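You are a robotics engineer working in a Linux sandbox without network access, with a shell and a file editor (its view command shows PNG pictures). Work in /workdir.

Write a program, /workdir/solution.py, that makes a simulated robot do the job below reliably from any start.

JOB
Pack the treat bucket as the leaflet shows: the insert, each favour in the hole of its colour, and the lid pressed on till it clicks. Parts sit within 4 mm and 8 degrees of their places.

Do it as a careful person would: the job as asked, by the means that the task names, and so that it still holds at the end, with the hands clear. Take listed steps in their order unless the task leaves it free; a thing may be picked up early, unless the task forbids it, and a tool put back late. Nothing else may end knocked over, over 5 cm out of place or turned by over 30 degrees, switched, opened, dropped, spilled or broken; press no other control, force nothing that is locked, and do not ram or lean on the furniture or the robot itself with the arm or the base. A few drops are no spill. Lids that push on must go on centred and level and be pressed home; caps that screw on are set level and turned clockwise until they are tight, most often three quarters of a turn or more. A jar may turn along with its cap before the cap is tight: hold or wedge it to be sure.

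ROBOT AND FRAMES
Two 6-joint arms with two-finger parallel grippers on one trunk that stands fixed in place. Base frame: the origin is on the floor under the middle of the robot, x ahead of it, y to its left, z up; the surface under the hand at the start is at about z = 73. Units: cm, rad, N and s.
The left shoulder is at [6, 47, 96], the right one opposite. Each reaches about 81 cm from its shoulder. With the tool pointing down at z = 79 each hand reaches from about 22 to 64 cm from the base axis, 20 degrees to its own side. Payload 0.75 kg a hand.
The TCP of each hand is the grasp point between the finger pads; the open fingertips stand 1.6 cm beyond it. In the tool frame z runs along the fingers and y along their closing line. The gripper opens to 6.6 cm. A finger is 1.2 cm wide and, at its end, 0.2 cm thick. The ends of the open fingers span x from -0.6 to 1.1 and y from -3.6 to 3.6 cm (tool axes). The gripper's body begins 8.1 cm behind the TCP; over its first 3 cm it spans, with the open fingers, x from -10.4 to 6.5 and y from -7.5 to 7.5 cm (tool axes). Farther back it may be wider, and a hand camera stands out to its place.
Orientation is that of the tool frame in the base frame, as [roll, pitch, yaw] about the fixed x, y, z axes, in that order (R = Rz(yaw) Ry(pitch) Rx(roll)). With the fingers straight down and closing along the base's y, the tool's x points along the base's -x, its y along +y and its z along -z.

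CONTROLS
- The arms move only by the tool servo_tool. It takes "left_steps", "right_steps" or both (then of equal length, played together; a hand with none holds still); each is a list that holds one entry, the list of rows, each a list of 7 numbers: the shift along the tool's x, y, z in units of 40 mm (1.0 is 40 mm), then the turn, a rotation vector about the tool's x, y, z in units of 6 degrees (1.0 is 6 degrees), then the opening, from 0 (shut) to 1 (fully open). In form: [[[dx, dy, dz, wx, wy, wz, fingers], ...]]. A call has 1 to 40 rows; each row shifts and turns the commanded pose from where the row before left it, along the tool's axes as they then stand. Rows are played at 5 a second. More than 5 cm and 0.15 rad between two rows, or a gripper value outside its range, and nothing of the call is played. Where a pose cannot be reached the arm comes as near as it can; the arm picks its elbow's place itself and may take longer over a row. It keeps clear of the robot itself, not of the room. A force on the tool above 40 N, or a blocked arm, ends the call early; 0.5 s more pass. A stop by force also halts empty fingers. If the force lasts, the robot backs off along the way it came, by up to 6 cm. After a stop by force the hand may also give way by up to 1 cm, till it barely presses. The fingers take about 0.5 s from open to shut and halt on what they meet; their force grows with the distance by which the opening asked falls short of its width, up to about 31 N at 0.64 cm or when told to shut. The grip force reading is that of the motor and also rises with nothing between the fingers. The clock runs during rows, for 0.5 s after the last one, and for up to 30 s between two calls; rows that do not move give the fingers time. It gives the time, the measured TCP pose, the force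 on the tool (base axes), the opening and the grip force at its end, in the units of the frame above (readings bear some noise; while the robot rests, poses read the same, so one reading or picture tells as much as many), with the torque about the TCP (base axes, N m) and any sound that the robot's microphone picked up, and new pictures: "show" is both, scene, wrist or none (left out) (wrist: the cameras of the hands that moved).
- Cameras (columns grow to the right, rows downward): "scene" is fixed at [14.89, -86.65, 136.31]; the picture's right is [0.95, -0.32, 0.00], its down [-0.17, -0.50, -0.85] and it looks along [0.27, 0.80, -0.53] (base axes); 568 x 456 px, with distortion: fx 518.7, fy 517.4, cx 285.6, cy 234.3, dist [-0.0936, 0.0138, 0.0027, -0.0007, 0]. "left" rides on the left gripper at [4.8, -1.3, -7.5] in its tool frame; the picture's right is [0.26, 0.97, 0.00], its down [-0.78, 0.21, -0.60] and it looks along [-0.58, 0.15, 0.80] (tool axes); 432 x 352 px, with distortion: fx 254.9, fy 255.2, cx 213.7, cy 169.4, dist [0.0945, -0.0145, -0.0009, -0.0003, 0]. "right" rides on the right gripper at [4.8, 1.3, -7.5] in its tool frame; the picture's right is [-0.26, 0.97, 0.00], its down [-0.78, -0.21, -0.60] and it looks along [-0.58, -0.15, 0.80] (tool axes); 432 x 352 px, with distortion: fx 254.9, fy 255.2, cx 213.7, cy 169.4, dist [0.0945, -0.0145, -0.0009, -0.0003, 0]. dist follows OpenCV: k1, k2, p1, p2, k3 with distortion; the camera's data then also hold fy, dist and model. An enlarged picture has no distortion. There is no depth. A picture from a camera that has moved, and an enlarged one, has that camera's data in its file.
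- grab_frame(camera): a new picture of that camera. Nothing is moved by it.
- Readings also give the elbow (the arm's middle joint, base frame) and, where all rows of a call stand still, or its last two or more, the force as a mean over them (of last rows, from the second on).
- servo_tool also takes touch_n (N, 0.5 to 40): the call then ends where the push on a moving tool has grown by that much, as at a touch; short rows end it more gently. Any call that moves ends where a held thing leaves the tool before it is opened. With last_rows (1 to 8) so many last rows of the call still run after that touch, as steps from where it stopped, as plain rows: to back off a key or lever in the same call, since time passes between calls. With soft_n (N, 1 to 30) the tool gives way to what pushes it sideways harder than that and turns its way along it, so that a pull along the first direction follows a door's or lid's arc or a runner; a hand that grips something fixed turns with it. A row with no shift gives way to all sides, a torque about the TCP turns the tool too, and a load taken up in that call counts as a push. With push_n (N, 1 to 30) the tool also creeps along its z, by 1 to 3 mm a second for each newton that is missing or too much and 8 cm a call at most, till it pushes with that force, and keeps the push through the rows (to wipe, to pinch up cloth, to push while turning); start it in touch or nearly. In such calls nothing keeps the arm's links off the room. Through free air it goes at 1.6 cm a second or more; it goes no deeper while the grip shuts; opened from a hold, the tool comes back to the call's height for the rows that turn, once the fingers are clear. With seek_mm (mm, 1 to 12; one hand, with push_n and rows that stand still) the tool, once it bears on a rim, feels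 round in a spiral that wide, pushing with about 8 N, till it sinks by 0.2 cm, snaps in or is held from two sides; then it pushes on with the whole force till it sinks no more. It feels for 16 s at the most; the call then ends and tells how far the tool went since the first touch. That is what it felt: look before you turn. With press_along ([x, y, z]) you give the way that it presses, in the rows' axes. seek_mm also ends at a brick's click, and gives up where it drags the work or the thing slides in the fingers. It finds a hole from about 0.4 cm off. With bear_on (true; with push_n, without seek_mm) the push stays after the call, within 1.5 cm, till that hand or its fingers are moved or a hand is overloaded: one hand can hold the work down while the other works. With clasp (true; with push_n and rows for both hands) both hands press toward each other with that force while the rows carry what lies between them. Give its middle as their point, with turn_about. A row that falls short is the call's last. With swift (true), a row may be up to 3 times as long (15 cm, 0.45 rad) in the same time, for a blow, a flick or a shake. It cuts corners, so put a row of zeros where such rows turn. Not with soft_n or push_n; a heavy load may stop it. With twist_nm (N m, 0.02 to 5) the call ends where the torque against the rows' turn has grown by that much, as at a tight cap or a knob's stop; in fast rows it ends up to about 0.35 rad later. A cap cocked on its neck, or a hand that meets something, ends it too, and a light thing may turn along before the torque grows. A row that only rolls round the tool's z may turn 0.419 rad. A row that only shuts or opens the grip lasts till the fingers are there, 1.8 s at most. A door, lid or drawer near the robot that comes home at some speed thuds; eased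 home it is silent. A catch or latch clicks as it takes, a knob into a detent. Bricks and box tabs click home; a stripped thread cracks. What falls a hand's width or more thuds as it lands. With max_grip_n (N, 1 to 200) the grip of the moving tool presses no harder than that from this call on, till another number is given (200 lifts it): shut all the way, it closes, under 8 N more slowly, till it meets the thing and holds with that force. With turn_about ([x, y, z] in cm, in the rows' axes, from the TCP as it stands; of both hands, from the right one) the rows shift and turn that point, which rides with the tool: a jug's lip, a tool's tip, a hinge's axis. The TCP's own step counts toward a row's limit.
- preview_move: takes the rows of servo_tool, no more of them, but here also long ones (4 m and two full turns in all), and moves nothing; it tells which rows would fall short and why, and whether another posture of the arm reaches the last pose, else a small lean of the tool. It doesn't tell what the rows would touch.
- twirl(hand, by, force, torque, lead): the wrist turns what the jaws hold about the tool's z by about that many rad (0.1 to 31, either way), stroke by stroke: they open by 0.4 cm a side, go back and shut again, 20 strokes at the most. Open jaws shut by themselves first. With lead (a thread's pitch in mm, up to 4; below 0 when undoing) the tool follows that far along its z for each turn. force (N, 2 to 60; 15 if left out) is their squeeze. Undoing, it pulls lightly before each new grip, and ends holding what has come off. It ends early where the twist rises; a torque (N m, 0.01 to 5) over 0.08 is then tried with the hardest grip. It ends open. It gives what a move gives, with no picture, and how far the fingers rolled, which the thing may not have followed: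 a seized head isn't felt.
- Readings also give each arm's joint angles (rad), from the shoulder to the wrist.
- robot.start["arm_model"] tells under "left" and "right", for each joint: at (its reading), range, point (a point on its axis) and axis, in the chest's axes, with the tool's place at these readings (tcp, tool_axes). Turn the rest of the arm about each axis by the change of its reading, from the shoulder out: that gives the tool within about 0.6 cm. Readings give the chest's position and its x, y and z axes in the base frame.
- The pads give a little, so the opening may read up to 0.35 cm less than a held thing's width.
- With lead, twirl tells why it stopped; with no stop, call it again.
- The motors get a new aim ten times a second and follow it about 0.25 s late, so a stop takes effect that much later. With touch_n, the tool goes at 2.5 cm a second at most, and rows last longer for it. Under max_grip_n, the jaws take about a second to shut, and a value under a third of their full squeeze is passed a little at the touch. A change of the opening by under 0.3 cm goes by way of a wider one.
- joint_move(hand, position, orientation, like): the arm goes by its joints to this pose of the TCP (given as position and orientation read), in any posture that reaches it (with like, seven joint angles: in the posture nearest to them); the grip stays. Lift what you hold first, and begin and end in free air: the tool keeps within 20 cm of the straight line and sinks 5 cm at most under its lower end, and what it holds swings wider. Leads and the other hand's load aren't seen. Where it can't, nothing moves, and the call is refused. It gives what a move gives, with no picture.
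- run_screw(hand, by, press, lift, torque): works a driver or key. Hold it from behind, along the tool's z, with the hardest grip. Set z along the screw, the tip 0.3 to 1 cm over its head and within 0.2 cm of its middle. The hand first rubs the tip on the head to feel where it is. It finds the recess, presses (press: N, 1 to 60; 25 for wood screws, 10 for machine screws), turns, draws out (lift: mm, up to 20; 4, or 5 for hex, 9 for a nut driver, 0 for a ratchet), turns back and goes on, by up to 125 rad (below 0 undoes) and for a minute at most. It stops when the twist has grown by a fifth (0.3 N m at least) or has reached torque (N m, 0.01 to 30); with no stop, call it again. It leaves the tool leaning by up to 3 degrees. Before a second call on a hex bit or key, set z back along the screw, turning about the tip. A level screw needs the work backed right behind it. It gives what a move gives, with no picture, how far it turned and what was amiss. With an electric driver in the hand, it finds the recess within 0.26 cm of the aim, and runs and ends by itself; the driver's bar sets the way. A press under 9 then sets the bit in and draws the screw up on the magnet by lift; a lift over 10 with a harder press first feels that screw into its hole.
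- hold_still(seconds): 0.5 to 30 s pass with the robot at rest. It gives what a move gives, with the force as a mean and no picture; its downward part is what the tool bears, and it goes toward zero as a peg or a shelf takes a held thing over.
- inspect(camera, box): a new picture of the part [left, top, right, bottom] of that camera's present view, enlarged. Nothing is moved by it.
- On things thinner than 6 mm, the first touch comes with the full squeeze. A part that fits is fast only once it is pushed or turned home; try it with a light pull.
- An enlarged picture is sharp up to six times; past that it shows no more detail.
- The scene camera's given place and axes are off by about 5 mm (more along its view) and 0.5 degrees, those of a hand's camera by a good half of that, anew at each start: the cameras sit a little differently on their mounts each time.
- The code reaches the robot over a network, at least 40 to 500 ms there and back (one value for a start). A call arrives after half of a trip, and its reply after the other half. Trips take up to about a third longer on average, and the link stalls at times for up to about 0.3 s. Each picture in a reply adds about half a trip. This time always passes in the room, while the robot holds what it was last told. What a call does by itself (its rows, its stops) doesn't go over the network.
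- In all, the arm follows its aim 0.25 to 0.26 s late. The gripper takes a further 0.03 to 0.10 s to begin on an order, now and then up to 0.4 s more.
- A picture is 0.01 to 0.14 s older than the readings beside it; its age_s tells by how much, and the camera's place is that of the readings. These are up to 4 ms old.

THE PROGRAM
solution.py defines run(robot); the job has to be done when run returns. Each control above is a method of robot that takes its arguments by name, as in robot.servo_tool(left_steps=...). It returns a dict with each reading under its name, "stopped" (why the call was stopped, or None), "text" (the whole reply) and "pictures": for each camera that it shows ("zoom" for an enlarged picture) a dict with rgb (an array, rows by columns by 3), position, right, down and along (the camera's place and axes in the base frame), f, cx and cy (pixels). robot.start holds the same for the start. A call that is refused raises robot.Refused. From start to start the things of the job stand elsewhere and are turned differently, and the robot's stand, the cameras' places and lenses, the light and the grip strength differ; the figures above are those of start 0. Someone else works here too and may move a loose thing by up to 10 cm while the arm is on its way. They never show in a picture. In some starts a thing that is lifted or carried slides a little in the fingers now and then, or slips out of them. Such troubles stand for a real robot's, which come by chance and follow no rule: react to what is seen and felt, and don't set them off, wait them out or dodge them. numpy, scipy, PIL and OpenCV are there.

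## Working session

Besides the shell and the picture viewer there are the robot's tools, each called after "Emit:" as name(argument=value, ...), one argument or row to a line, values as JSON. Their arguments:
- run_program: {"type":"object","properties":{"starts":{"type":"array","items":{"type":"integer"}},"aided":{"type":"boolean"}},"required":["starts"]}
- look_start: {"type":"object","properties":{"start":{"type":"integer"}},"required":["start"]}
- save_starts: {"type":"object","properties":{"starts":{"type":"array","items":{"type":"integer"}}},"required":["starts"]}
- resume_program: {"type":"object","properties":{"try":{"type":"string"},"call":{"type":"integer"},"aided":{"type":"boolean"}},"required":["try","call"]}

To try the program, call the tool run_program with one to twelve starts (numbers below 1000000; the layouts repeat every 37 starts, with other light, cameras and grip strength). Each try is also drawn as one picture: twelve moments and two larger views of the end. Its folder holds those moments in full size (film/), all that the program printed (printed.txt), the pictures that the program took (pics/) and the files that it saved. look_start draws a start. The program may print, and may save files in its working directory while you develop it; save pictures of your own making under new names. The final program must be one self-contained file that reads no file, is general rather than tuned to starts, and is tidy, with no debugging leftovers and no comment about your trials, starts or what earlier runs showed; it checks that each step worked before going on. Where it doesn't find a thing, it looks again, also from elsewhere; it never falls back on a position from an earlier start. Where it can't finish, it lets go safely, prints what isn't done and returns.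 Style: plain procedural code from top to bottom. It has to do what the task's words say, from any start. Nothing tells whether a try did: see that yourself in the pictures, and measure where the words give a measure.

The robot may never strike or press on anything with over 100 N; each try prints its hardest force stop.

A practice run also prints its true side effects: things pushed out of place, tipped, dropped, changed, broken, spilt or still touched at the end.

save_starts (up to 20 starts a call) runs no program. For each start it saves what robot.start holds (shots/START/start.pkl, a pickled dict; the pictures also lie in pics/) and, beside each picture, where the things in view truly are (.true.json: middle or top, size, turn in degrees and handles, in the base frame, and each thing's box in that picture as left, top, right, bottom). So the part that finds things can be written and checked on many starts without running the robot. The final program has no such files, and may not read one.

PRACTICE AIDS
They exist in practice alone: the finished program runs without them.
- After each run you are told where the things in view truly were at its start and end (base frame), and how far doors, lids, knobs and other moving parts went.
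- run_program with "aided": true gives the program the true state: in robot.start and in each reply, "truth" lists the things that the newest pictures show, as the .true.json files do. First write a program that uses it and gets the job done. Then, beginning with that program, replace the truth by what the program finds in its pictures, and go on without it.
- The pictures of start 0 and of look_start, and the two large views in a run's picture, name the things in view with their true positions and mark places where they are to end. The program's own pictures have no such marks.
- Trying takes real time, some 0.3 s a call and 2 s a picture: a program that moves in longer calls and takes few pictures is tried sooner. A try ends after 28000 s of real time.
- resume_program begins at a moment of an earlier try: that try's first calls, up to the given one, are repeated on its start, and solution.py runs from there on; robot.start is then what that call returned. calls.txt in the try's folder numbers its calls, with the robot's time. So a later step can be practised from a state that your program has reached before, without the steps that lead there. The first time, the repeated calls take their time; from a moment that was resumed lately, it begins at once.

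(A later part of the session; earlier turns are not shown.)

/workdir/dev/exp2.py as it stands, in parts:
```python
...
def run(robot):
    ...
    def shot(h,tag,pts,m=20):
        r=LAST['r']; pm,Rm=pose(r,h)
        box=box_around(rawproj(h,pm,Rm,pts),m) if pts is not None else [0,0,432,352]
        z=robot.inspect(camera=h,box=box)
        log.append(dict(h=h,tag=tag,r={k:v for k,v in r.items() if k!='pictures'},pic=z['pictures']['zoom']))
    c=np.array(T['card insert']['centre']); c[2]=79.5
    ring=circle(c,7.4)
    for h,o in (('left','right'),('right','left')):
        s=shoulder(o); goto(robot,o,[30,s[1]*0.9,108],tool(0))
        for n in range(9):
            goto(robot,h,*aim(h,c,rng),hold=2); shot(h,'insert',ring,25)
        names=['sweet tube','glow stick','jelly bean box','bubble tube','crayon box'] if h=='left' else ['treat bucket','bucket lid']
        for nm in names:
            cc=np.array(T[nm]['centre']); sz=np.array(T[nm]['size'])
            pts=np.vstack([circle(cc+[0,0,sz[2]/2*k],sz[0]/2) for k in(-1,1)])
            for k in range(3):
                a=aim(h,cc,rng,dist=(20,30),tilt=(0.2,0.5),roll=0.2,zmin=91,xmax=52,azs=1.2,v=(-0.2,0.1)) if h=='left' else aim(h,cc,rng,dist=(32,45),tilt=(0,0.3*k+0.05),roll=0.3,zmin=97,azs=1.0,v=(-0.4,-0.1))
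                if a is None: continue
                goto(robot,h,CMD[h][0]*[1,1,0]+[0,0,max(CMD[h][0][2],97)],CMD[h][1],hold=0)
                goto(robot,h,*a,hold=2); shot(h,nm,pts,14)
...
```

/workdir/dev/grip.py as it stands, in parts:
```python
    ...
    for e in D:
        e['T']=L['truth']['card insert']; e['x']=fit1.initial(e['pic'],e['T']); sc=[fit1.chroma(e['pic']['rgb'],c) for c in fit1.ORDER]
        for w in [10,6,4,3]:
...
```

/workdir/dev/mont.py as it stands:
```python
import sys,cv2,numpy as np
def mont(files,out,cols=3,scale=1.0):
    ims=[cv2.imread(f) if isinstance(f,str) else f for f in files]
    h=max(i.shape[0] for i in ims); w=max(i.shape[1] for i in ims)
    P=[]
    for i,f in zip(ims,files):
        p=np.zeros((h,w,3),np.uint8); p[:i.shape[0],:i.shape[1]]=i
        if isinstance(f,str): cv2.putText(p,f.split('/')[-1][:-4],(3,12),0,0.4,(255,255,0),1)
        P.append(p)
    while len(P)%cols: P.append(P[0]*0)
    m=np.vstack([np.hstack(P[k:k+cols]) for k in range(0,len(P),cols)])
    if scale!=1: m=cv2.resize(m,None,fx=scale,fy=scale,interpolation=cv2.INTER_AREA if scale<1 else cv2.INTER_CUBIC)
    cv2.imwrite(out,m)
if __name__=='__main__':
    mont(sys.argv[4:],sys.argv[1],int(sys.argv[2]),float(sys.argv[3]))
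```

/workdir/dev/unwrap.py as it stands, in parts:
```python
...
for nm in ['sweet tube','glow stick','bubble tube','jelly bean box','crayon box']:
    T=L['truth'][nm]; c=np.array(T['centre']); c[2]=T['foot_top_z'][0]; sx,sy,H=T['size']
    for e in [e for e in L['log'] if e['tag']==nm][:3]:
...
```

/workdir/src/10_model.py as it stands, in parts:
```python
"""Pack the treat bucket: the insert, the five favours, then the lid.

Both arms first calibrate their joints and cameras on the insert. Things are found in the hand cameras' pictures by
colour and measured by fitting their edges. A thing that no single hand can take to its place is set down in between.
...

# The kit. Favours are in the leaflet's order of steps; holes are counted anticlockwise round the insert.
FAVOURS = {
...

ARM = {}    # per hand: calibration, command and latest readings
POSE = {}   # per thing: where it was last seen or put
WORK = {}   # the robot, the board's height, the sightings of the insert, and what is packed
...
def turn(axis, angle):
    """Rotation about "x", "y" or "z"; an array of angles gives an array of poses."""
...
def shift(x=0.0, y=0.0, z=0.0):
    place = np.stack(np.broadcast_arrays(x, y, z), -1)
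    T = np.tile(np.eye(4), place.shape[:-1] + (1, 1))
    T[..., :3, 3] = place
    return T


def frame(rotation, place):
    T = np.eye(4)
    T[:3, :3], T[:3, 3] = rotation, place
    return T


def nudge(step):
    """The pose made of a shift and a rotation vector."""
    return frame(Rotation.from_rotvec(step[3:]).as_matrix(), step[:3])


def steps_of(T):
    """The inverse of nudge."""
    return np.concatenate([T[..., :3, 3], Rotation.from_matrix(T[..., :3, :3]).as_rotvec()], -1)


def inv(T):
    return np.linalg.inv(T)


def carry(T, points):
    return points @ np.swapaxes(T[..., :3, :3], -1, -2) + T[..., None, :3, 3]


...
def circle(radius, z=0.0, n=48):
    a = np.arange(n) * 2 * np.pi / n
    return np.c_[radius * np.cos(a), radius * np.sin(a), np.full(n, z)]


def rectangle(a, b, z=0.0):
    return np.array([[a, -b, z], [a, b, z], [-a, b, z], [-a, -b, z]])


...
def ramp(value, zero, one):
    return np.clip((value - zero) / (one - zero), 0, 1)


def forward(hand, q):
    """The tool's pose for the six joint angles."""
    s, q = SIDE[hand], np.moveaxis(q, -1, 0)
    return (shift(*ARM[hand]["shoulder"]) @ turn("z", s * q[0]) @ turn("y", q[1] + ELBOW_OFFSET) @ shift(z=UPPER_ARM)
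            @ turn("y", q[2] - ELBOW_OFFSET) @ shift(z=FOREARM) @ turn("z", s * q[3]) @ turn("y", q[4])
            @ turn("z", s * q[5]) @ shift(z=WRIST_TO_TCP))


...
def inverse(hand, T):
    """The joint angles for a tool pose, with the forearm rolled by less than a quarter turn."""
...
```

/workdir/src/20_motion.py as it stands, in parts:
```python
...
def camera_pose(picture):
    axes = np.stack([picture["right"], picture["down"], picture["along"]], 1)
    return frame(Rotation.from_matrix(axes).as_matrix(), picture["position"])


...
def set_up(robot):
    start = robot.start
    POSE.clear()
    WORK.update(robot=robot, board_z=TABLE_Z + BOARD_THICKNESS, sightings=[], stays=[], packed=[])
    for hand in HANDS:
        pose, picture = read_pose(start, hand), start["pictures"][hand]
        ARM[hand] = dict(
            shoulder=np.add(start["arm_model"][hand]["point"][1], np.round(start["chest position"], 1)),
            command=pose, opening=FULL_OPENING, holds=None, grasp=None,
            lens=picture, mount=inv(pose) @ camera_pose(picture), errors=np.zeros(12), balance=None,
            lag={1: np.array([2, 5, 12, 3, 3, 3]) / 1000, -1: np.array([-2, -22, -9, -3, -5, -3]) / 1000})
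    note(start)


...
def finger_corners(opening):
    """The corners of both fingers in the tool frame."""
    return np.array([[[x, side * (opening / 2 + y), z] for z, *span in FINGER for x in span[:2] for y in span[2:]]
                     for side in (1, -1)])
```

```bash
cd /workdir && python - <<'E'
import re
s=open('src/10_model.py').read()
a=s.index('# The kit.'); b=s.index('ARM = {}')
s=s[:a]+'''# The kit. Favours are in the leaflet's order; holes are counted anticlockwise round the insert.
FAVOURS = {
    "crayon box": dict(size=(1.7, 3.6, 10.4), round=False, colour="blue", hole=0),
    "sweet tube": dict(size=(2.9, 2.9, 10.8), round=True, colour="yellow", hole=4),
    "bubble tube": dict(size=(2.2, 2.2, 11.4), round=True, colour="purple", hole=3),
    "glow stick": dict(size=(1.6, 1.6, 11.8), round=True, colour="green", hole=2),
    "jelly bean box": dict(size=(2.2, 2.2, 10.8), round=False, colour="red", hole=1),
}
HOLE_CIRCLE, RING_WIDTH, DISC_HEIGHT = 4.6, 0.55, 5.4
RIM_RADIUS, RIM_HEIGHT, FLOOR_RADIUS = 8.7, 14.4, 6.9
# The upright parts of each thing, as (size, round). The last one is the part to grip.
PARTS = {name: [(favour["size"], favour["round"])] for name, favour in FAVOURS.items()}
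PARTS.update(insert=[((14.8, 14.8, DISC_HEIGHT), True), ((2.2, 2.2, 12.0), True)],
             lid=[((18.2, 18.2, 1.3), True), ((2.0, 2.0, 3.7), True)],
             bucket=[((2 * RIM_RADIUS, 2 * RIM_RADIUS, RIM_HEIGHT), True)],
             holder=[((7.0, 28.7, 1.2), False)])
TABLE_Z, BOARD_THICKNESS = 73.0, 0.9
# Hue, its tolerance, and the least saturation.
COLOURS = dict(blue=(215, 20, 0.45), red=(0, 10, 0.45), green=(112, 28, 0.3), purple=(268, 27, 0.3),
               yellow=(50, 10, 0.35), orange=(17, 11, 0.45), wood=(30, 9, 0.35), mat=(205, 35, 0.06))

'''+s[b:]
open('src/10_model.py','w').write(s)
E
cat > src/30_vision.py <<'E'


# ---------------------------------------------------------------- pictures

def section(size, is_round, grow=0.0):
    """The outline of a part seen along its length, anticlockwise."""
    a, b = size[0] / 2 + grow, size[1] / 2 + grow
    if is_round:
        return circle(a, n=36 if a < 5 else 120)
    corners = rectangle(a, b)
    return np.linspace(corners, np.roll(corners, -1, 0), 6, endpoint=False, axis=1).reshape(-1, 3)


def hole_of(name):
    """A favour's hole in the insert's frame."""
    return turn("z", FAVOURS[name]["hole"] * 2 * np.pi / 5) @ shift(HOLE_CIRCLE, 0, DISC_HEIGHT)


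def skin(name):
    """Points all over the sides of a thing."""
    return np.vstack([section(size, is_round)[::3] + [0, 0, z] for size, is_round in PARTS[name]
                      for z in np.linspace(0, size[2], int(size[2] / 1.8) + 2)])


def lens_pose(hand, q, errors):
    return forward(hand, q + errors[:6]) @ ARM[hand]["mount"] @ nudge(errors[6:])


def eye(shot):
    """Where the camera truly was for a picture."""
    return lens_pose(shot["hand"], shot["q"], ARM[shot["hand"]]["errors"])


def pixels(lens, points):
    """Where points given in a camera's frame fall in its picture."""
    return points[..., :2] / np.maximum(points[..., 2:], 0.1) * lens["f"] + [lens["cx"], lens["cy"]]


def look(hand, points=None):
    """Take a picture with a hand's camera, enlarged on these points if any are given."""
    arm = ARM[hand]
    full = np.array(arm["lens"]["rgb"].shape[1::-1])
    low, high = np.zeros(2), full
    if points is not None:
        spots = np.clip(pixels(arm["lens"], carry(inv(lens_pose(hand, arm["q"], arm["errors"])), points)), 0, full)
        half = np.clip(np.max((spots.max(0) - spots.min(0) + 24) / full), 0.2, 1) * full / 2
        middle = np.clip((spots.max(0) + spots.min(0)) / 2, half, full - half)
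        low, high = middle - half, middle + half
    picture = WORK["robot"].inspect(camera=hand, box=[int(v) for v in (*low, *high)])["pictures"]["zoom"]
    arm["q"] = inverse(hand, camera_pose(picture) @ inv(arm["mount"]))
    return dict(hand=hand, q=arm["q"], width=arm["width"], maps={},
                **{key: picture[key] for key in ("rgb", "f", "cx", "cy")})


def layer(shot, kind):
    """A map of a picture: its "rgb", where it is "open" to view, or how well it shows a colour."""
    maps, balance = shot["maps"], ARM[shot["hand"]]["balance"]
    if kind in maps:
        return maps[kind]
    if kind == "rgb":
        made = cv2.GaussianBlur(shot["rgb"].astype(np.float32), (0, 0), 0.7) * np.float32(balance / 255)
    elif kind == "hsv":
        made = cv2.split(cv2.cvtColor(layer(shot, "rgb"), cv2.COLOR_RGB2HSV))
    elif kind == "open":
        made = np.ones(shot["rgb"].shape[:2], np.float32)
        to_camera = inv(ARM[shot["hand"]]["mount"] @ nudge(ARM[shot["hand"]]["errors"][6:]))
        for finger in finger_corners(shot["width"]):
            cv2.fillConvexPoly(made, cv2.convexHull(pixels(shot, carry(to_camera, finger)).astype(np.int32)), 0)
    elif kind == "white":
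        _, saturation, value = layer(shot, "hsv")
        made = ramp(saturation, 0.4, 0.25) * ramp(value, 0.35, 0.5)
    else:
        hue, saturation, value = layer(shot, "hsv")
        middle, width, least = COLOURS[kind]
        made = (ramp(abs((hue - middle + 180) % 360 - 180), 1.3 * width, 0.9 * width)
                * ramp(saturation, 0.7 * least, least) * ramp(value, 0.05, 0.1))
    maps[kind] = made
    return made


def sample(shot, kind, spots):
    """A map's values at pixels; zero outside the picture."""
    image = layer(shot, kind)
    flat = np.resize(spots.astype(np.float32), (spots.size // 2048 + 1, 1024, 2))
    values = cv2.remap(image, flat, None, cv2.INTER_LINEAR).reshape(-1, *image.shape[2:])
    return values[:spots.size // 2].reshape(spots.shape[:-1] + image.shape[2:])


# ---------------------------------------------------------------- measuring by edges

def sides_of(polygon):
    """The middle, the direction and the outward normal of each side."""
    along = np.roll(polygon, -1, 0) - polygon
    way = along / np.linalg.norm(along, axis=1, keepdims=True)
    return polygon + along / 2, way, np.cross(way, [0, 0, 1])


def prism_edges(size, is_round, viewpoint, bottom=0.0, stripes=()):
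    """The silhouette of an upright part, and the borders of its white stripes."""
    up, rounding = np.array([0.0, 0.0, 1.0]), 0.05 if is_round else 0.0
    polygon = section(size, is_round)
    middles, way, out = sides_of(polygon)
    sight = viewpoint - middles
    facing = np.sum(sight * out, 1) / np.linalg.norm(sight[:, :2], axis=1)
    edges = []
    for z, sign in ((bottom, -1), (size[2], 1)):
        rim = (facing > 0) != (sign * (viewpoint[2] - z) > 0)
        edges.append(((middles + z * up - rounding * (out + sign * up))[rim], way[rim], out[rim] + sign * up))
    heights = np.arange(bottom + 0.4, size[2] - (1.6 if is_round and stripes else 0.2), 0.4)[:, None] * up
    for i in np.flatnonzero((facing > 0) != np.roll(facing > 0, 1)):
        edges.append((polygon[i] + heights, up + 0 * heights, out[i] + out[i - 1] + 0 * heights))
    front = facing > 0.3
    for low, high in stripes:
        edges += [(middles[front] + z * up, way[front], sign * up + 0 * way[front]) for z, sign in ((low, 1), (high, -1))]
    return [np.vstack(column) for column in zip(*edges)]


def outline(name, viewpoint):
    """A thing's edges in its own frame: lists of the colour inside, points, directions and outward directions."""
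    if name == "insert":
        return [(favour["colour"], *sides_of(carry(hole_of(other), section(*PARTS[other][0], RING_WIDTH))))
                for other, favour in FAVOURS.items()]
    if name == "bucket":
        return [("white", *sides_of(circle(RIM_RADIUS, RIM_HEIGHT - 0.15, 120)))]
    if name == "lid":
        ring, knob = PARTS["lid"]
        return [("orange", *prism_edges(*ring, viewpoint)), ("green", *prism_edges(*knob, viewpoint, bottom=2.5))]
    size, is_round = PARTS[name][0]
    if name == "holder":
        return [("wood", *prism_edges(size, is_round, viewpoint))]
    label = (0.4, size[2] - 1.6) if is_round else (0.0, size[2])
    stripes = np.interp([[0.10, 0.14], [0.88, 0.90]], [0, 1], label).tolist()
    return [(FAVOURS[name]["colour"], *prism_edges(size, is_round, viewpoint, stripes=stripes))]


def edge_planes(name, shot, camera, pose, reach):
    """Look for a thing's edges within reach cm. Gives, per edge point in view, the point, the plane through the
    camera in which the picture has it, and whether it was found there."""
    to_camera, columns = inv(camera) @ pose, []
    for colour, points, way, out in outline(name, inv(to_camera)[:3, 3]):
        rays = carry(to_camera, points)
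        normals = np.cross(rays, way @ to_camera[:3, :3].T)
        normals *= np.sign(np.sum(normals * (out @ to_camera[:3, :3].T), 1, keepdims=True))
        across = normals[:, :2] / np.maximum(np.linalg.norm(normals[:, :2], axis=1, keepdims=True), 1e-9)
        spots = pixels(shot, rays)
        shown = sample(shot, "open", spots[:, None] + [[-4], [4]] * across[:, None]).min(1) > 0.9
        if not shown.any():
            continue
        points, across, spots = points[shown], across[shown], spots[shown]
        span = int(np.clip(reach * shot["f"] / np.median(rays[shown, 2]), 2, 60))
        offsets = np.arange(-span - 3, span + 4)
        line = spots[:, None] + offsets[:, None] * across[:, None]
        rgb, inside = np.sqrt(sample(shot, "rgb", line)), sample(shot, colour, line)
        steps = np.linalg.norm(rgb[:, 2:] - rgb[:, :-2], axis=2)
        peaks = (steps[:, 2:-2] >= steps[:, 1:-3]) & (steps[:, 2:-2] > steps[:, 3:-1])
        merit = peaks * np.minimum(steps[:, 2:-2], 0.15) * np.maximum(inside[:, :-6], inside[:, 1:-5]) * (1 - 0.7 * inside[:, 6:])
        k, i = np.argmax(merit * (1 - 0.5 * abs(offsets[3:-3]) / span), 1), np.arange(len(points))
        a, b, c = steps[i, k + 1], steps[i, k + 2], steps[i, k + 3]
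        edge = spots + (offsets[k + 3] + np.clip(0.5 * (a - c) / np.minimum(a - 2 * b + c, -1e-6), -1, 1))[:, None] * across
        planes = np.c_[across, -np.sum(across * (edge - [shot["cx"], shot["cy"]]), 1) / shot["f"]]
        planes = (planes / np.linalg.norm(planes, axis=1, keepdims=True)) @ camera[:3, :3].T
        columns.append((points, np.c_[planes, -planes @ camera[:3, 3]], merit[i, k] > 0.015))
    return [np.concatenate(column) for column in zip(*columns)] or [np.zeros((0, 3)), np.zeros((0, 4)), np.zeros(0, bool)]


def fit(name, shots, guess, spread, reach=0.8):
    """Refine a pose on the edges in some pictures. spread tells how far each of its six steps may be off the guess.
    Gives the pose, the share of the edges in view that bear it out, and the uncertainty of the six steps."""
    pose, cameras, prior = guess, [eye(shot) for shot in shots], np.diag(1 / np.square(spread))
    coarse = max(np.linalg.norm(guess[:3, 3] - camera[:3, 3]) / shot["f"] for camera, shot in zip(cameras, shots))
    for within in np.maximum(reach * np.array([1, 0.8, 0.6, 0.4, 0.25, 0.15]), max(0.15, 2 * coarse)):
        points, planes, found = [np.concatenate(column) for column in zip(
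            *[edge_planes(name, shot, camera, pose, within) for camera, shot in zip(cameras, shots)])]
        for _ in range(5):
            miss = np.sum(planes[:, :3] * carry(pose, points), 1) + planes[:, 3]
            normals = planes[:, :3] @ pose[:3, :3]
            slopes = np.c_[normals, np.cross(points, normals)]
            weighted = slopes.T * found / (1 + (miss / (within / 4)) ** 2) ** 2 / (within / 4) ** 2
            doubt = np.linalg.inv(weighted @ slopes + prior)
            pose = pose @ nudge(-doubt @ (weighted @ miss + prior @ steps_of(inv(guess) @ pose)))
    support = np.sum(found & (abs(miss) < max(0.06, coarse))) / max(len(found), 40)
    return pose, support, np.sqrt(np.diag(doubt))
E
sed -i 's/balance=None/balance=np.ones(3)/' src/20_motion.py
cat > dev/lib.py <<'E'
import glob,pickle,sys,os,json,time
sys.path.insert(0,'/workdir/dev')
from mont import mont
for f in sorted(glob.glob('/workdir/src/*.py')): exec(compile(open(f).read(),f,'exec'),globals())
np.set_printoptions(precision=2,suppress=True,linewidth=220)
TN={'insert':'card insert','lid':'bucket lid','bucket':'treat bucket','holder':'favour holder'}
def true_pose(T,name):
    t=T[TN.get(name,name)]; yaw=np.radians(t['yaw']+90)
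    if t['tilt']>45:
        return shift(*t['centre'])@turn('z',yaw)@turn('y',np.pi/2)@shift(z=-PARTS[name][0][0][2]/2)
    return shift(t['centre'][0],t['centre'][1],t['foot_top_z'][0])@turn('z',yaw)
def draw(shot,items,cam=None,k=1,text=''):
    im=cv2.resize(shot['rgb'][...,::-1],None,fx=k,fy=k,interpolation=cv2.INTER_CUBIC); cam=eye(shot) if cam is None else cam
    m=cv2.resize((layer(shot,'open')*255).astype(np.uint8),None,fx=k,fy=k)
    cv2.drawContours(im,cv2.findContours((m<128).astype(np.uint8),cv2.RETR_LIST,cv2.CHAIN_APPROX_NONE)[0],-1,(0,140,255),1)
    for name,pose in items:
        if name not in PARTS: continue
        tc=inv(cam)@pose
        for col,P,w,o in outline(name,inv(tc)[:3,3]):
            for u in pixels(shot,carry(tc,P)):
                if abs(u).max()<5000: cv2.circle(im,tuple(((u+0.5)*k*8-4).astype(int)),8,(255,0,255) if col!='purple' else (0,255,255),-1,cv2.LINE_AA,3)
    if text: cv2.putText(im,text,(3,14),0,0.45,(0,0,0),3); cv2.putText(im,text,(3,14),0,0.45,(255,255,255),1)
    return im
E
cat > dev/t1.py <<'E'
from lib import *
import lib
g=pickle.load(open('out/geo.pkl','rb')); L=g['log']
class R: start=g['start']
set_up(R)
lib.eye=lambda s:s['cam']
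def mk(e): return dict(hand=e['h'],width=e['r'][e['h']+'_grip_width'],maps={},cam=frame(e['cam'][1],e['cam'][0]),**{k:e['pic'][k] for k in('rgb','f','cx','cy')})
inv_={v:k for k,v in TN.items()}; inv_['knob']='lid'
if __name__=='__main__':
  ims=[]
  for i,e in enumerate(L):
    if e['tag'] in('scene',): continue
    s=mk(e); n=inv_.get(e['tag'],e['tag'])
    if n=='fingers': ims.append(draw(s,[],s['cam'])); continue
    T=true_pose(g['truth'],n); t=time.time()
    P,sup,d=fit(n,[s],T@nudge(np.r_[.3,-.3,0,0,0,.05]),[1,1,.5,.1,.1,.3])
    e_=steps_of(inv(T)@P); print(i,n,'sup %.2f'%sup,(P[:3,3]-T[:3,3]),np.degrees(e_[3:]),'sd',d[:3],np.degrees(d[3:]),'%.2fs'%(time.time()-t))
    if i in(0,9,12,15,18,21,41,42,44,45,46,48): ims.append(draw(s,[(n,P)],s['cam']))
  mont(ims,'out/m.png',4)
E
python dev/t1.py
```

```text
0 insert sup 0.91 [0.03 0.01 0.07] [ 0.02 -0.04 -0.03] sd [0.04 0.02 0.03] [0.18 0.19 0.09] 0.03s
1 insert sup 0.94 [0.01 0.03 0.1 ] [0.03 0.08 0.02] sd [0.02 0.03 0.04] [0.16 0.16 0.08] 0.03s
2 insert sup 0.92 [-0.01 -0.02  0.09] [ 0.01 -0.1  -0.03] sd [0.03 0.02 0.04] [0.19 0.2  0.09] 0.03s
3 insert sup 0.96 [-0.02 -0.02  0.07] [-0.09 -0.05 -0.04] sd [0.03 0.03 0.04] [0.26 0.26 0.08] 0.03s
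4 insert sup 0.91 [-0.04  0.04  0.07] [-0.08 -0.04 -0.06] sd [0.02 0.04 0.03] [0.16 0.15 0.09] 0.03s
5 insert sup 0.88 [ 0.   -0.05  0.09] [ 0.09  0.01 -0.11] sd [0.04 0.02 0.04] [0.18 0.17 0.09] 0.03s
6 insert sup 0.92 [-0.02 -0.01  0.04] [-0.05 -0.08 -0.  ] sd [0.03 0.03 0.03] [0.28 0.27 0.07] 0.03s
7 insert sup 0.85 [0.02 0.01 0.08] [0.05 0.11 0.06] sd [0.03 0.03 0.03] [0.18 0.17 0.09] 0.03s
8 insert sup 0.91 [-0.01  0.01  0.07] [-0.15  0.02 -0.03] sd [0.03 0.02 0.03] [0.22 0.21 0.09] 0.03s
9 sweet tube sup 0.98 [0.01 0.04 0.06] [0.39 0.27 4.6 ] sd [0.03 0.04 0.07] [0.2  0.14 3.36] 0.01s
10 sweet tube sup 0.97 [-0.   -0.01 -0.  ] [-0.13  0.25  3.67] sd [0.05 0.01 0.05] [0.11 0.26 2.62] 0.01s
11 sweet tube sup 0.96 [-0.1  -0.06  0.13] [-0.16  0.42  4.4 ] sd [0.08 0.02 0.11] [0.11 0.28 2.88] 0.01s
12 glow stick sup 0.76 [ 0.03 -0.07 -0.01] [-0.03 -0.19  3.67] sd [0.06 0.01 0.06] [0.1  0.37 4.67] 0.01s
13 glow stick sup 0.80 [ 0.05 -0.04 -0.03] [ 0.08 -0.13 12.84] sd [0.06 0.02 0.08] [0.12 0.33 6.47] 0.01s
14 glow stick sup 0.79 [0.06 0.09 0.16] [-0.76 -0.07 -7.08] sd [0.01 0.08 0.1 ] [0.38 0.11 4.55] 0.01s
15 jelly bean box sup 0.77 [ 0.01 -0.2  -0.23] [ 0.44 -0.    0.03] sd [0.03 0.06 0.06] [0.32 0.14 0.71] 0.01s
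16 jelly bean box sup 0.52 [ 0.66 -1.3  -0.2 ] [-5.67 -3.26 -2.53] sd [0.04 0.06 0.1 ] [0.27 0.18 0.86] 0.01s
17 jelly bean box sup 0.65 [ 0.17 -0.01 -0.25] [ 0.18  0.62 -0.79] sd [0.07 0.02 0.06] [0.15 0.42 0.44] 0.01s
18 bubble tube sup 0.49 [-0.09  0.16  0.09] [-0.09  0.04  3.44] sd [0.04 0.33 0.05] [ 1.83  0.21 13.28] 0.01s
19 bubble tube sup 0.48 [-0.21  0.11 -0.  ] [0.44 0.28 5.18] sd [0.25 0.32 0.14] [1.98 1.56 9.63] 0.01s
20 bubble tube sup 0.55 [-0.16 -0.06  0.07] [ 0.11 -0.71  1.86] sd [0.12 0.02 0.1 ] [0.18 0.39 4.35] 0.01s
21 crayon box sup 0.76 [ 0.3  -0.25 -0.46] [ 0.18 -0.75  3.99] sd [0.08 0.03 0.08] [0.13 0.36 1.13] 0.01s
22 crayon box sup 0.57 [ 0.18 -0.6  -0.82] [-0.62 -1.9  -4.95] sd [0.05 0.02 0.09] [0.19 0.43 0.96] 0.01s
23 crayon box sup 0.77 [ 0.06 -0.12 -0.15] [-0.04 -0.04 -0.2 ] sd [0.08 0.03 0.07] [0.13 0.34 1.03] 0.01s
32 insert sup 0.88 [-0.02 -0.09  0.06] [ 0.   -0.01 -0.29] sd [0.03 0.03 0.03] [0.16 0.15 0.1 ] 0.03s
33 insert sup 0.85 [-0.03 -0.05  0.07] [-0.07  0.04 -0.35] sd [0.03 0.02 0.03] [0.22 0.22 0.09] 0.03s
34 insert sup 0.81 [-0.04 -0.05  0.11] [-0.03  0.01 -0.36] sd [0.04 0.03 0.04] [0.2  0.19 0.09] 0.03s
35 insert sup 0.81 [ 0.02 -0.03  0.13] [-0.01  0.06 -0.27] sd [0.04 0.03 0.03] [0.14 0.15 0.11] 0.03s
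36 insert sup 0.84 [-0.03 -0.05  0.08] [-0.05  0.08 -0.27] sd [0.03 0.03 0.03] [0.19 0.18 0.09] 0.04s
37 insert sup 0.96 [-0.03 -0.02  0.14] [-0.02 -0.05 -0.34] sd [0.04 0.01 0.03] [0.13 0.12 0.09] 0.03s
38 insert sup 0.90 [-0.05 -0.06  0.04] [-0.04  0.06 -0.33] sd [0.03 0.03 0.04] [0.2  0.2  0.09] 0.03s
39 insert sup 0.83 [-0.01 -0.06  0.13] [-0.08  0.04 -0.27] sd [0.04 0.03 0.03] [0.12 0.13 0.11] 0.03s
40 insert sup 0.76 [-0.07 -0.05  0.07] [ 0.02 -0.01 -0.28] sd [0.04 0.03 0.04] [0.19 0.18 0.11] 0.03s
41 bucket sup 1.00 [-0.07 -0.09  0.08] [ 0.15 -0.07  2.46] sd [0.04 0.05 0.03] [ 0.22  0.18 17.14] 0.01s
42 bucket sup 0.89 [-0.16  0.28  0.08] [ 1.45 -0.06  4.57] sd [0.39 0.28 0.36] [0.1  0.13 8.27] 0.01s
43 bucket sup 0.97 [-0.09 -0.13  0.06] [-0.27 -0.19  3.71] sd [0.04 0.04 0.02] [ 0.13  0.13 17.16] 0.01s
44 lid sup 0.44 [-0.2  -0.15  0.25] [ 2.56 -0.1   0.69] sd [0.02 0.19 0.45] [0.24 0.21 3.88] 0.02s
45 lid sup 0.62 [0.05 0.03 0.01] [-0.84 -0.49  3.21] sd [0.12 0.17 0.38] [ 3.84  2.27 15.04] 0.01s
46 lid sup 0.51 [-0.32  0.01  0.41] [ 1.04 -3.22  2.37] sd [0.2  0.08 0.44] [0.2  0.26 4.72] 0.02s
47 lid sup 0.65 [ 0.06 -0.17 -0.  ] [-1.69 -0.38 -2.1 ] sd [0.29 0.18 0.47] [3.28 4.67 7.74] 0.02s
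48 lid sup 0.74 [ 0.04 -0.14 -0.41] [ 0.59 -0.14 -2.92] sd [0.02 0.11 0.12] [0.1  0.1  9.81] 0.02s
49 lid sup 0.63 [ 0.14 -0.14 -0.1 ] [ 2.37  0.44 -5.86] sd [0.05 0.41 0.4 ] [0.51 0.48 8.61] 0.02s
```

View /workdir/out/m.png

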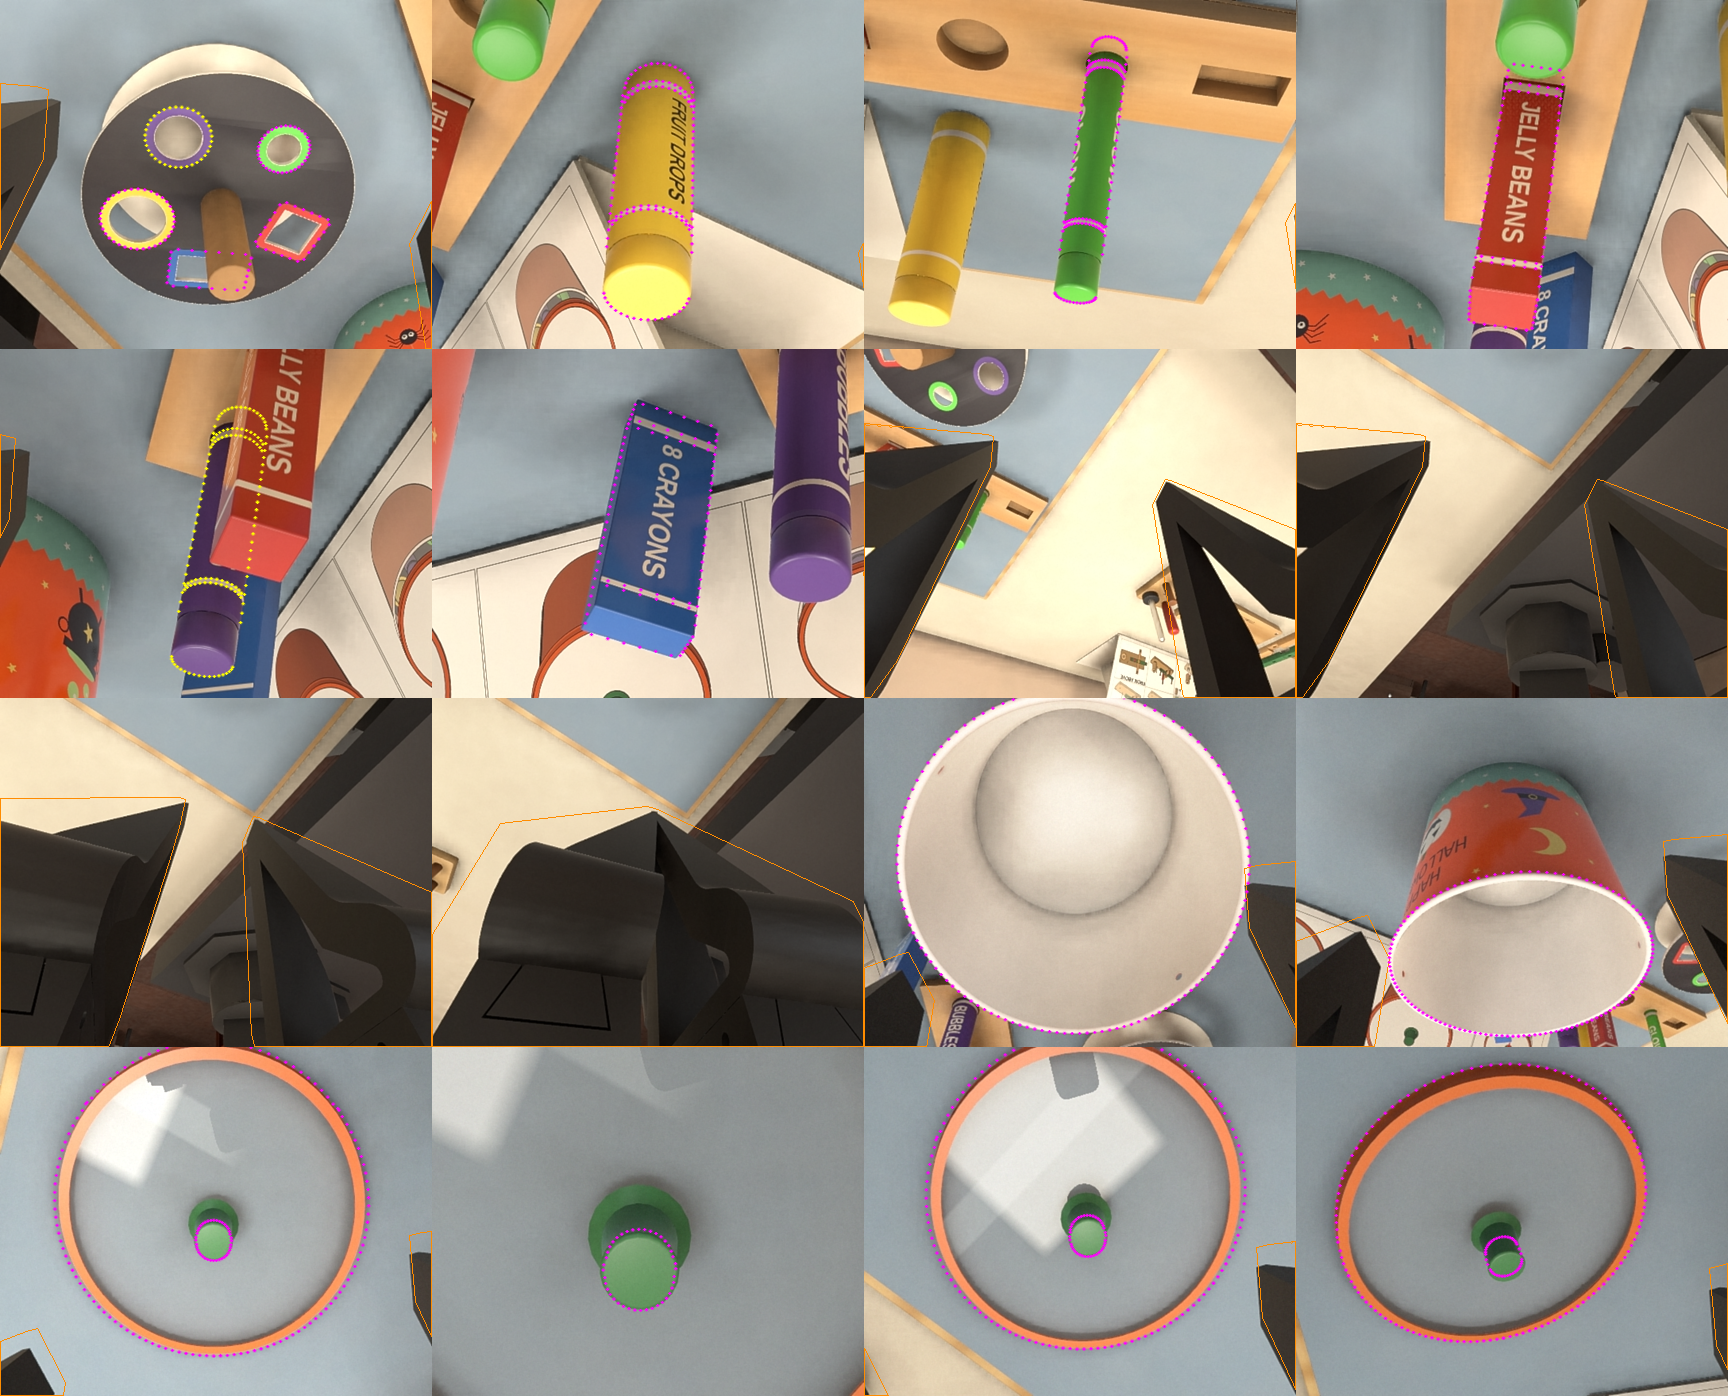

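```bash
cd /workdir && cat > dev/t2.py <<'E'
from t1 import *
ims=[]
for i in (15,17,21,23,48,49):
    e=L[i]; s=mk(e); n=inv_.get(e['tag'],e['tag']); T=true_pose(g['truth'],n)
    ims.append(draw(s,[(n,T)],s['cam'],k=2)[:,110:-110] )
mont(ims,'out/m.png',3,0.85)
E
python dev/t2.py
```

```text
(no output)
```

View /workdir/out/m.png

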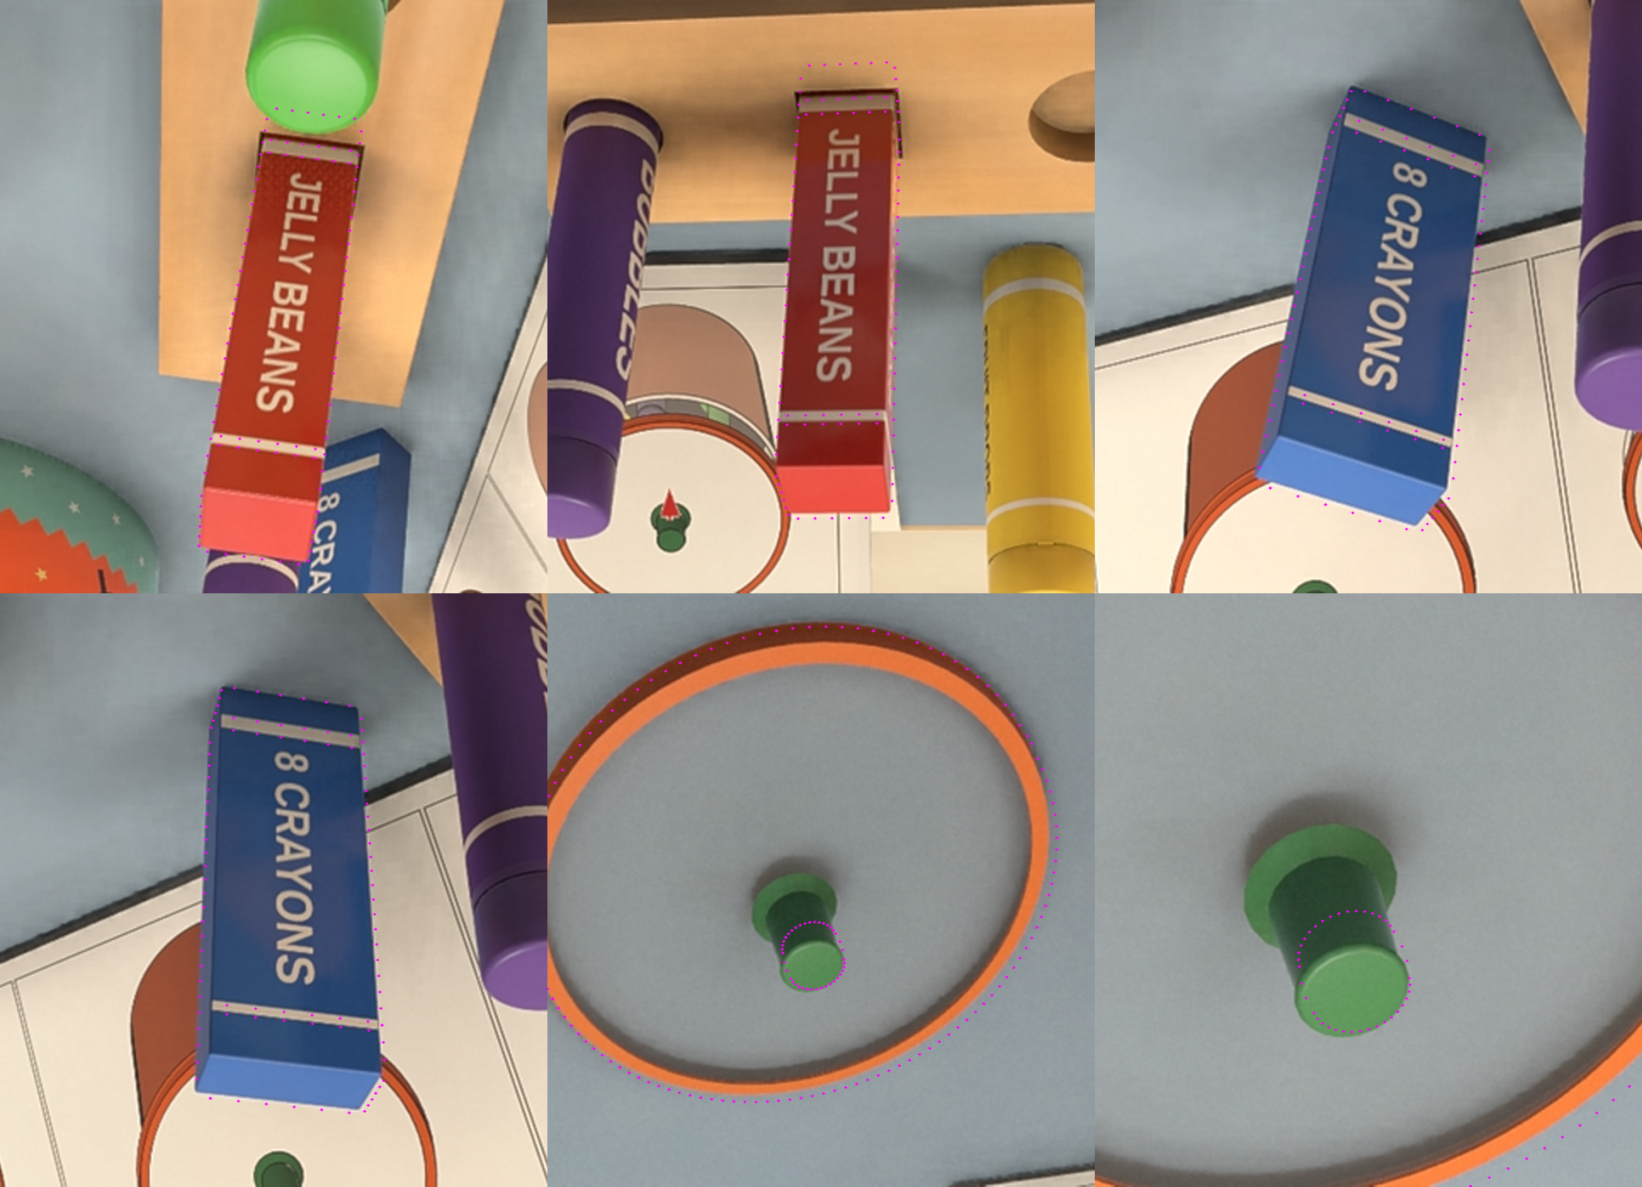

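```bash
cd /workdir && cat > dev/t3.py <<'E'
from t1 import *
up=np.array([0,0,1.])
def ringo(r,z,n=90): return sides_of(circle(r,z,n))
def model(name,p,vp):
    if name in FAVOURS:
        rnd=FAVOURS[name]['round']; col=FAVOURS[name]['colour']
        size=(p[0],p[0] if rnd else p[1],p[2])
        e=prism_edges(size,rnd,vp,bottom=p[3],stripes=[p[4:6],p[6:8]])
        if rnd:
            top=e[0][:,2]>p[2]-0.2; e[0][top,:2]*=1-p[1]/p[0]*2
        return [(col,*e)]
    if name=='lid':
        m,w,o=ringo(p[0],0); near=np.sum((vp-m)*o,1)>0
        m2=ringo(p[1],p[2])[0]; m3=ringo(p[3],p[2])[0]
        k=prism_edges((p[4],p[4],p[5]),True,vp,bottom=2.5); sel=k[0][:,2]>2.6
        f=ringo(p[6],p[7],36)
        return [('orange',m[near],w[near],o[near]),('orange',m2,w,o),('orange',m3,w,-o),('green',k[0][sel],k[1][sel],k[2][sel]),('green',*f)]
    if name=='bucket':
        m,w,o=ringo(p[0],p[1]); return [('white',m,w,o)]
P0={n:np.r_[f['size'][0],0 if f['round'] else f['size'][1],f['size'][2],0,np.interp([.1,.14,.88,.9],[0,1],(0.4,f['size'][2]-1.6) if f['round'] else (0,f['size'][2]))] for n,f in FAVOURS.items()}
P0['lid']=np.r_[9.1,9.0,1.0,8.4,2.0,3.7,1.5,1.1]; P0['bucket']=np.r_[8.7,14.25]
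ims=[]
for n,p in P0.items():
    S=[mk(e) for e in L if inv_.get(e['tag'],e['tag'])==n]; T=true_pose(g['truth'],n); x=np.r_[p,0,0,0]
    pose=lambda x:T@nudge(np.r_[x[-3],x[-2],0,0,0,x[-1]])
    for w in (0.3,0.2,0.15,0.1,0.1):
        D=[]
        for s in S:
            vp=(inv(pose(x))@s['cam'])[:3,3]
            base=np.vstack([m[1] for m in model(n,x[:-3],vp)]); J=[]
            for k in range(len(p)):
                y=x[:-3].copy(); y[k]+=1e-7; J.append((np.vstack([m[1] for m in model(n,y,vp)])-base)/1e-7)
            lib.outline=lambda nm,v:model(n,x[:-3],vp)
            pts,pl,f=edge_planes(n,s,s['cam'],pose(x),w)
            idx=[np.argmin(abs(base-q).sum(1)) for q in pts]
            D.append((pts[f],pl[f],np.array(J)[:,idx][:,f]))
        x0=x.copy()
        def res(y): return np.r_[np.concatenate([np.sum(pl[:,:3]*carry(pose(y),pts+np.tensordot((y-x0)[:-3],J,1)),1)+pl[:,3] for pts,pl,J in D]),0.02*(y-np.r_[p,0,0,0])]
        r=least_squares(res,x,loss='cauchy',f_scale=w/5); x=r.x
    print(n,'\n  was',p,'\n  now',x,'med %.3f'%np.median(abs(r.fun)))
E
python dev/t3.py
```

```text
crayon box 
  was [ 1.7   3.6  10.4   0.    1.04  1.46  9.15  9.36] 
  now [ 1.52  3.25 10.61  0.43  1.37  1.82  9.33  9.57  0.49  0.07  0.01] med 0.010Traceback (most recent call last):
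  File "/workdir/dev/t3.py", line 32, in <module>
    y=x[:-3].copy(); y[k]+=1e-7; J.append((np.vstack([m[1] for m in model(n,y,vp)])-base)/1e-7)
                                           ~~~~~~~~~~~~~~~~~~~~~~~~~~~~~~~~~~~~~~~~^~~~~
ValueError: operands could not be broadcast together with shapes (134,3) (132,3) 
```

```bash
cd /workdir && sed -i 's/0.02\*(y-np.r_\[p,0,0,0\])\]/W*(y-np.r_[p,0,0,0])]/; s/^    pose=lambda x/    p=p+1e-3; W=np.r_[[0.03]*len(p),0.6,0.6,2]; W[3]=3 if n in FAVOURS else W[3]\n    pose=lambda x/; s/r=least_squares(res,x,loss=.cauchy.,f_scale=w\/5)/r=least_squares(res,x,loss="soft_l1",f_scale=w\/8)/' dev/t3.py && python dev/t3.py
```

```text
crayon box 
  was [ 1.7   3.6  10.4   0.    1.04  1.46  9.15  9.36] 
  now [ 1.47  3.27 10.61  0.38  1.33  1.79  9.31  9.55  0.48  0.07  0.01] med 0.013Traceback (most recent call last):
  File "/workdir/dev/t3.py", line 33, in <module>
    y=x[:-3].copy(); y[k]+=1e-7; J.append((np.vstack([m[1] for m in model(n,y,vp)])-base)/1e-7)
                                           ~~~~~~~~~~~~~~~~~~~~~~~~~~~~~~~~~~~~~~~~^~~~~
ValueError: operands could not be broadcast together with shapes (134,3) (132,3) 
```

```bash
cd /workdir && sed -i 's/r=least_squares(res,x,loss="soft_l1",f_scale=w\/8)/B=np.r_[[1.]*len(p),0.08,0.08,0.01]; B[3]=0.01 if n in FAVOURS else 1; c=np.r_[p,0,0,0]; r=least_squares(res,x,loss="cauchy",f_scale=w\/5,bounds=(c-B,c+B))/; s/p=p+1e-3;/p=p+1e-3; x=np.r_[p,0,0,0];/' dev/t3.py && python dev/t3.py
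```

```text
crayon box 
  was [ 1.7   3.6  10.4   0.    1.04  1.46  9.15  9.36] 
  now [ 1.64  3.54 10.32  0.    0.97  1.43  9.06  9.3   0.05  0.08 -0.01] med 0.013Traceback (most recent call last):
  File "/workdir/dev/t3.py", line 33, in <module>
    y=x[:-3].copy(); y[k]+=1e-7; J.append((np.vstack([m[1] for m in model(n,y,vp)])-base)/1e-7)
                                           ~~~~~~~~~~~~~~~~~~~~~~~~~~~~~~~~~~~~~~~~^~~~~
ValueError: operands could not be broadcast together with shapes (134,3) (132,3) 
```

```bash
cd /workdir && sed -i 's/y\[k\]+=1e-7; J.append((np.vstack(\[m\[1\] for m in model(n,y,vp)\])-base)\/1e-7)/y[k]+=1e-7; b2=np.vstack([m[1] for m in model(n,y,vp)]); J.append((b2-base)\/1e-7 if b2.shape==base.shape else 0*base)/; s/p=p+1e-3;/p=p+1e-3*np.arange(1,len(p)+1)\/3;/' dev/t3.py && python dev/t3.py
```

```text
crayon box 
  was [ 1.7   3.6  10.4   0.    1.04  1.46  9.15  9.36] 
  now [ 1.64  3.54 10.33  0.    0.97  1.43  9.06  9.3   0.05  0.08 -0.01] med 0.013
sweet tube 
  was [ 2.9   0.   10.8   0.    1.28  1.63  8.15  8.32] 
  now [ 2.91 -0.03 10.72 -0.01  1.19  1.6   8.04  8.28 -0.04  0.01 -0.01] med 0.009
bubble tube 
  was [ 2.2   0.   11.4   0.    1.34  1.72  8.67  8.86] 
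  now [ 2.2   0.   11.35  0.    1.27  1.7   8.58  8.8  -0.06 -0.04  0.  ] med 0.008
glow stick 
  was [ 1.6   0.   11.8   0.    1.38  1.77  9.03  9.22] 
  now [ 1.6  -0.01 11.75  0.    1.31  1.76  8.95  9.18  0.06 -0.06 -0.  ] med 0.006
jelly bean box 
  was [ 2.2   2.2  10.8   0.    1.08  1.51  9.51  9.72] 
  now [ 2.17  2.03 10.7   0.    1.08  1.33  9.31  9.58 -0.01 -0.08 -0.01] med 0.006
lid 
  was [9.1 9.  1.  8.4 2.  3.7 1.5 1.1] 
  now [ 9.12  9.04  0.82  8.44  2.1   3.76  1.54  0.83 -0.08  0.08 -0.  ] med 0.034
bucket 
  was [ 8.7  14.25] 
  now [ 8.73 14.26 -0.08 -0.09  0.  ] med 0.013
```

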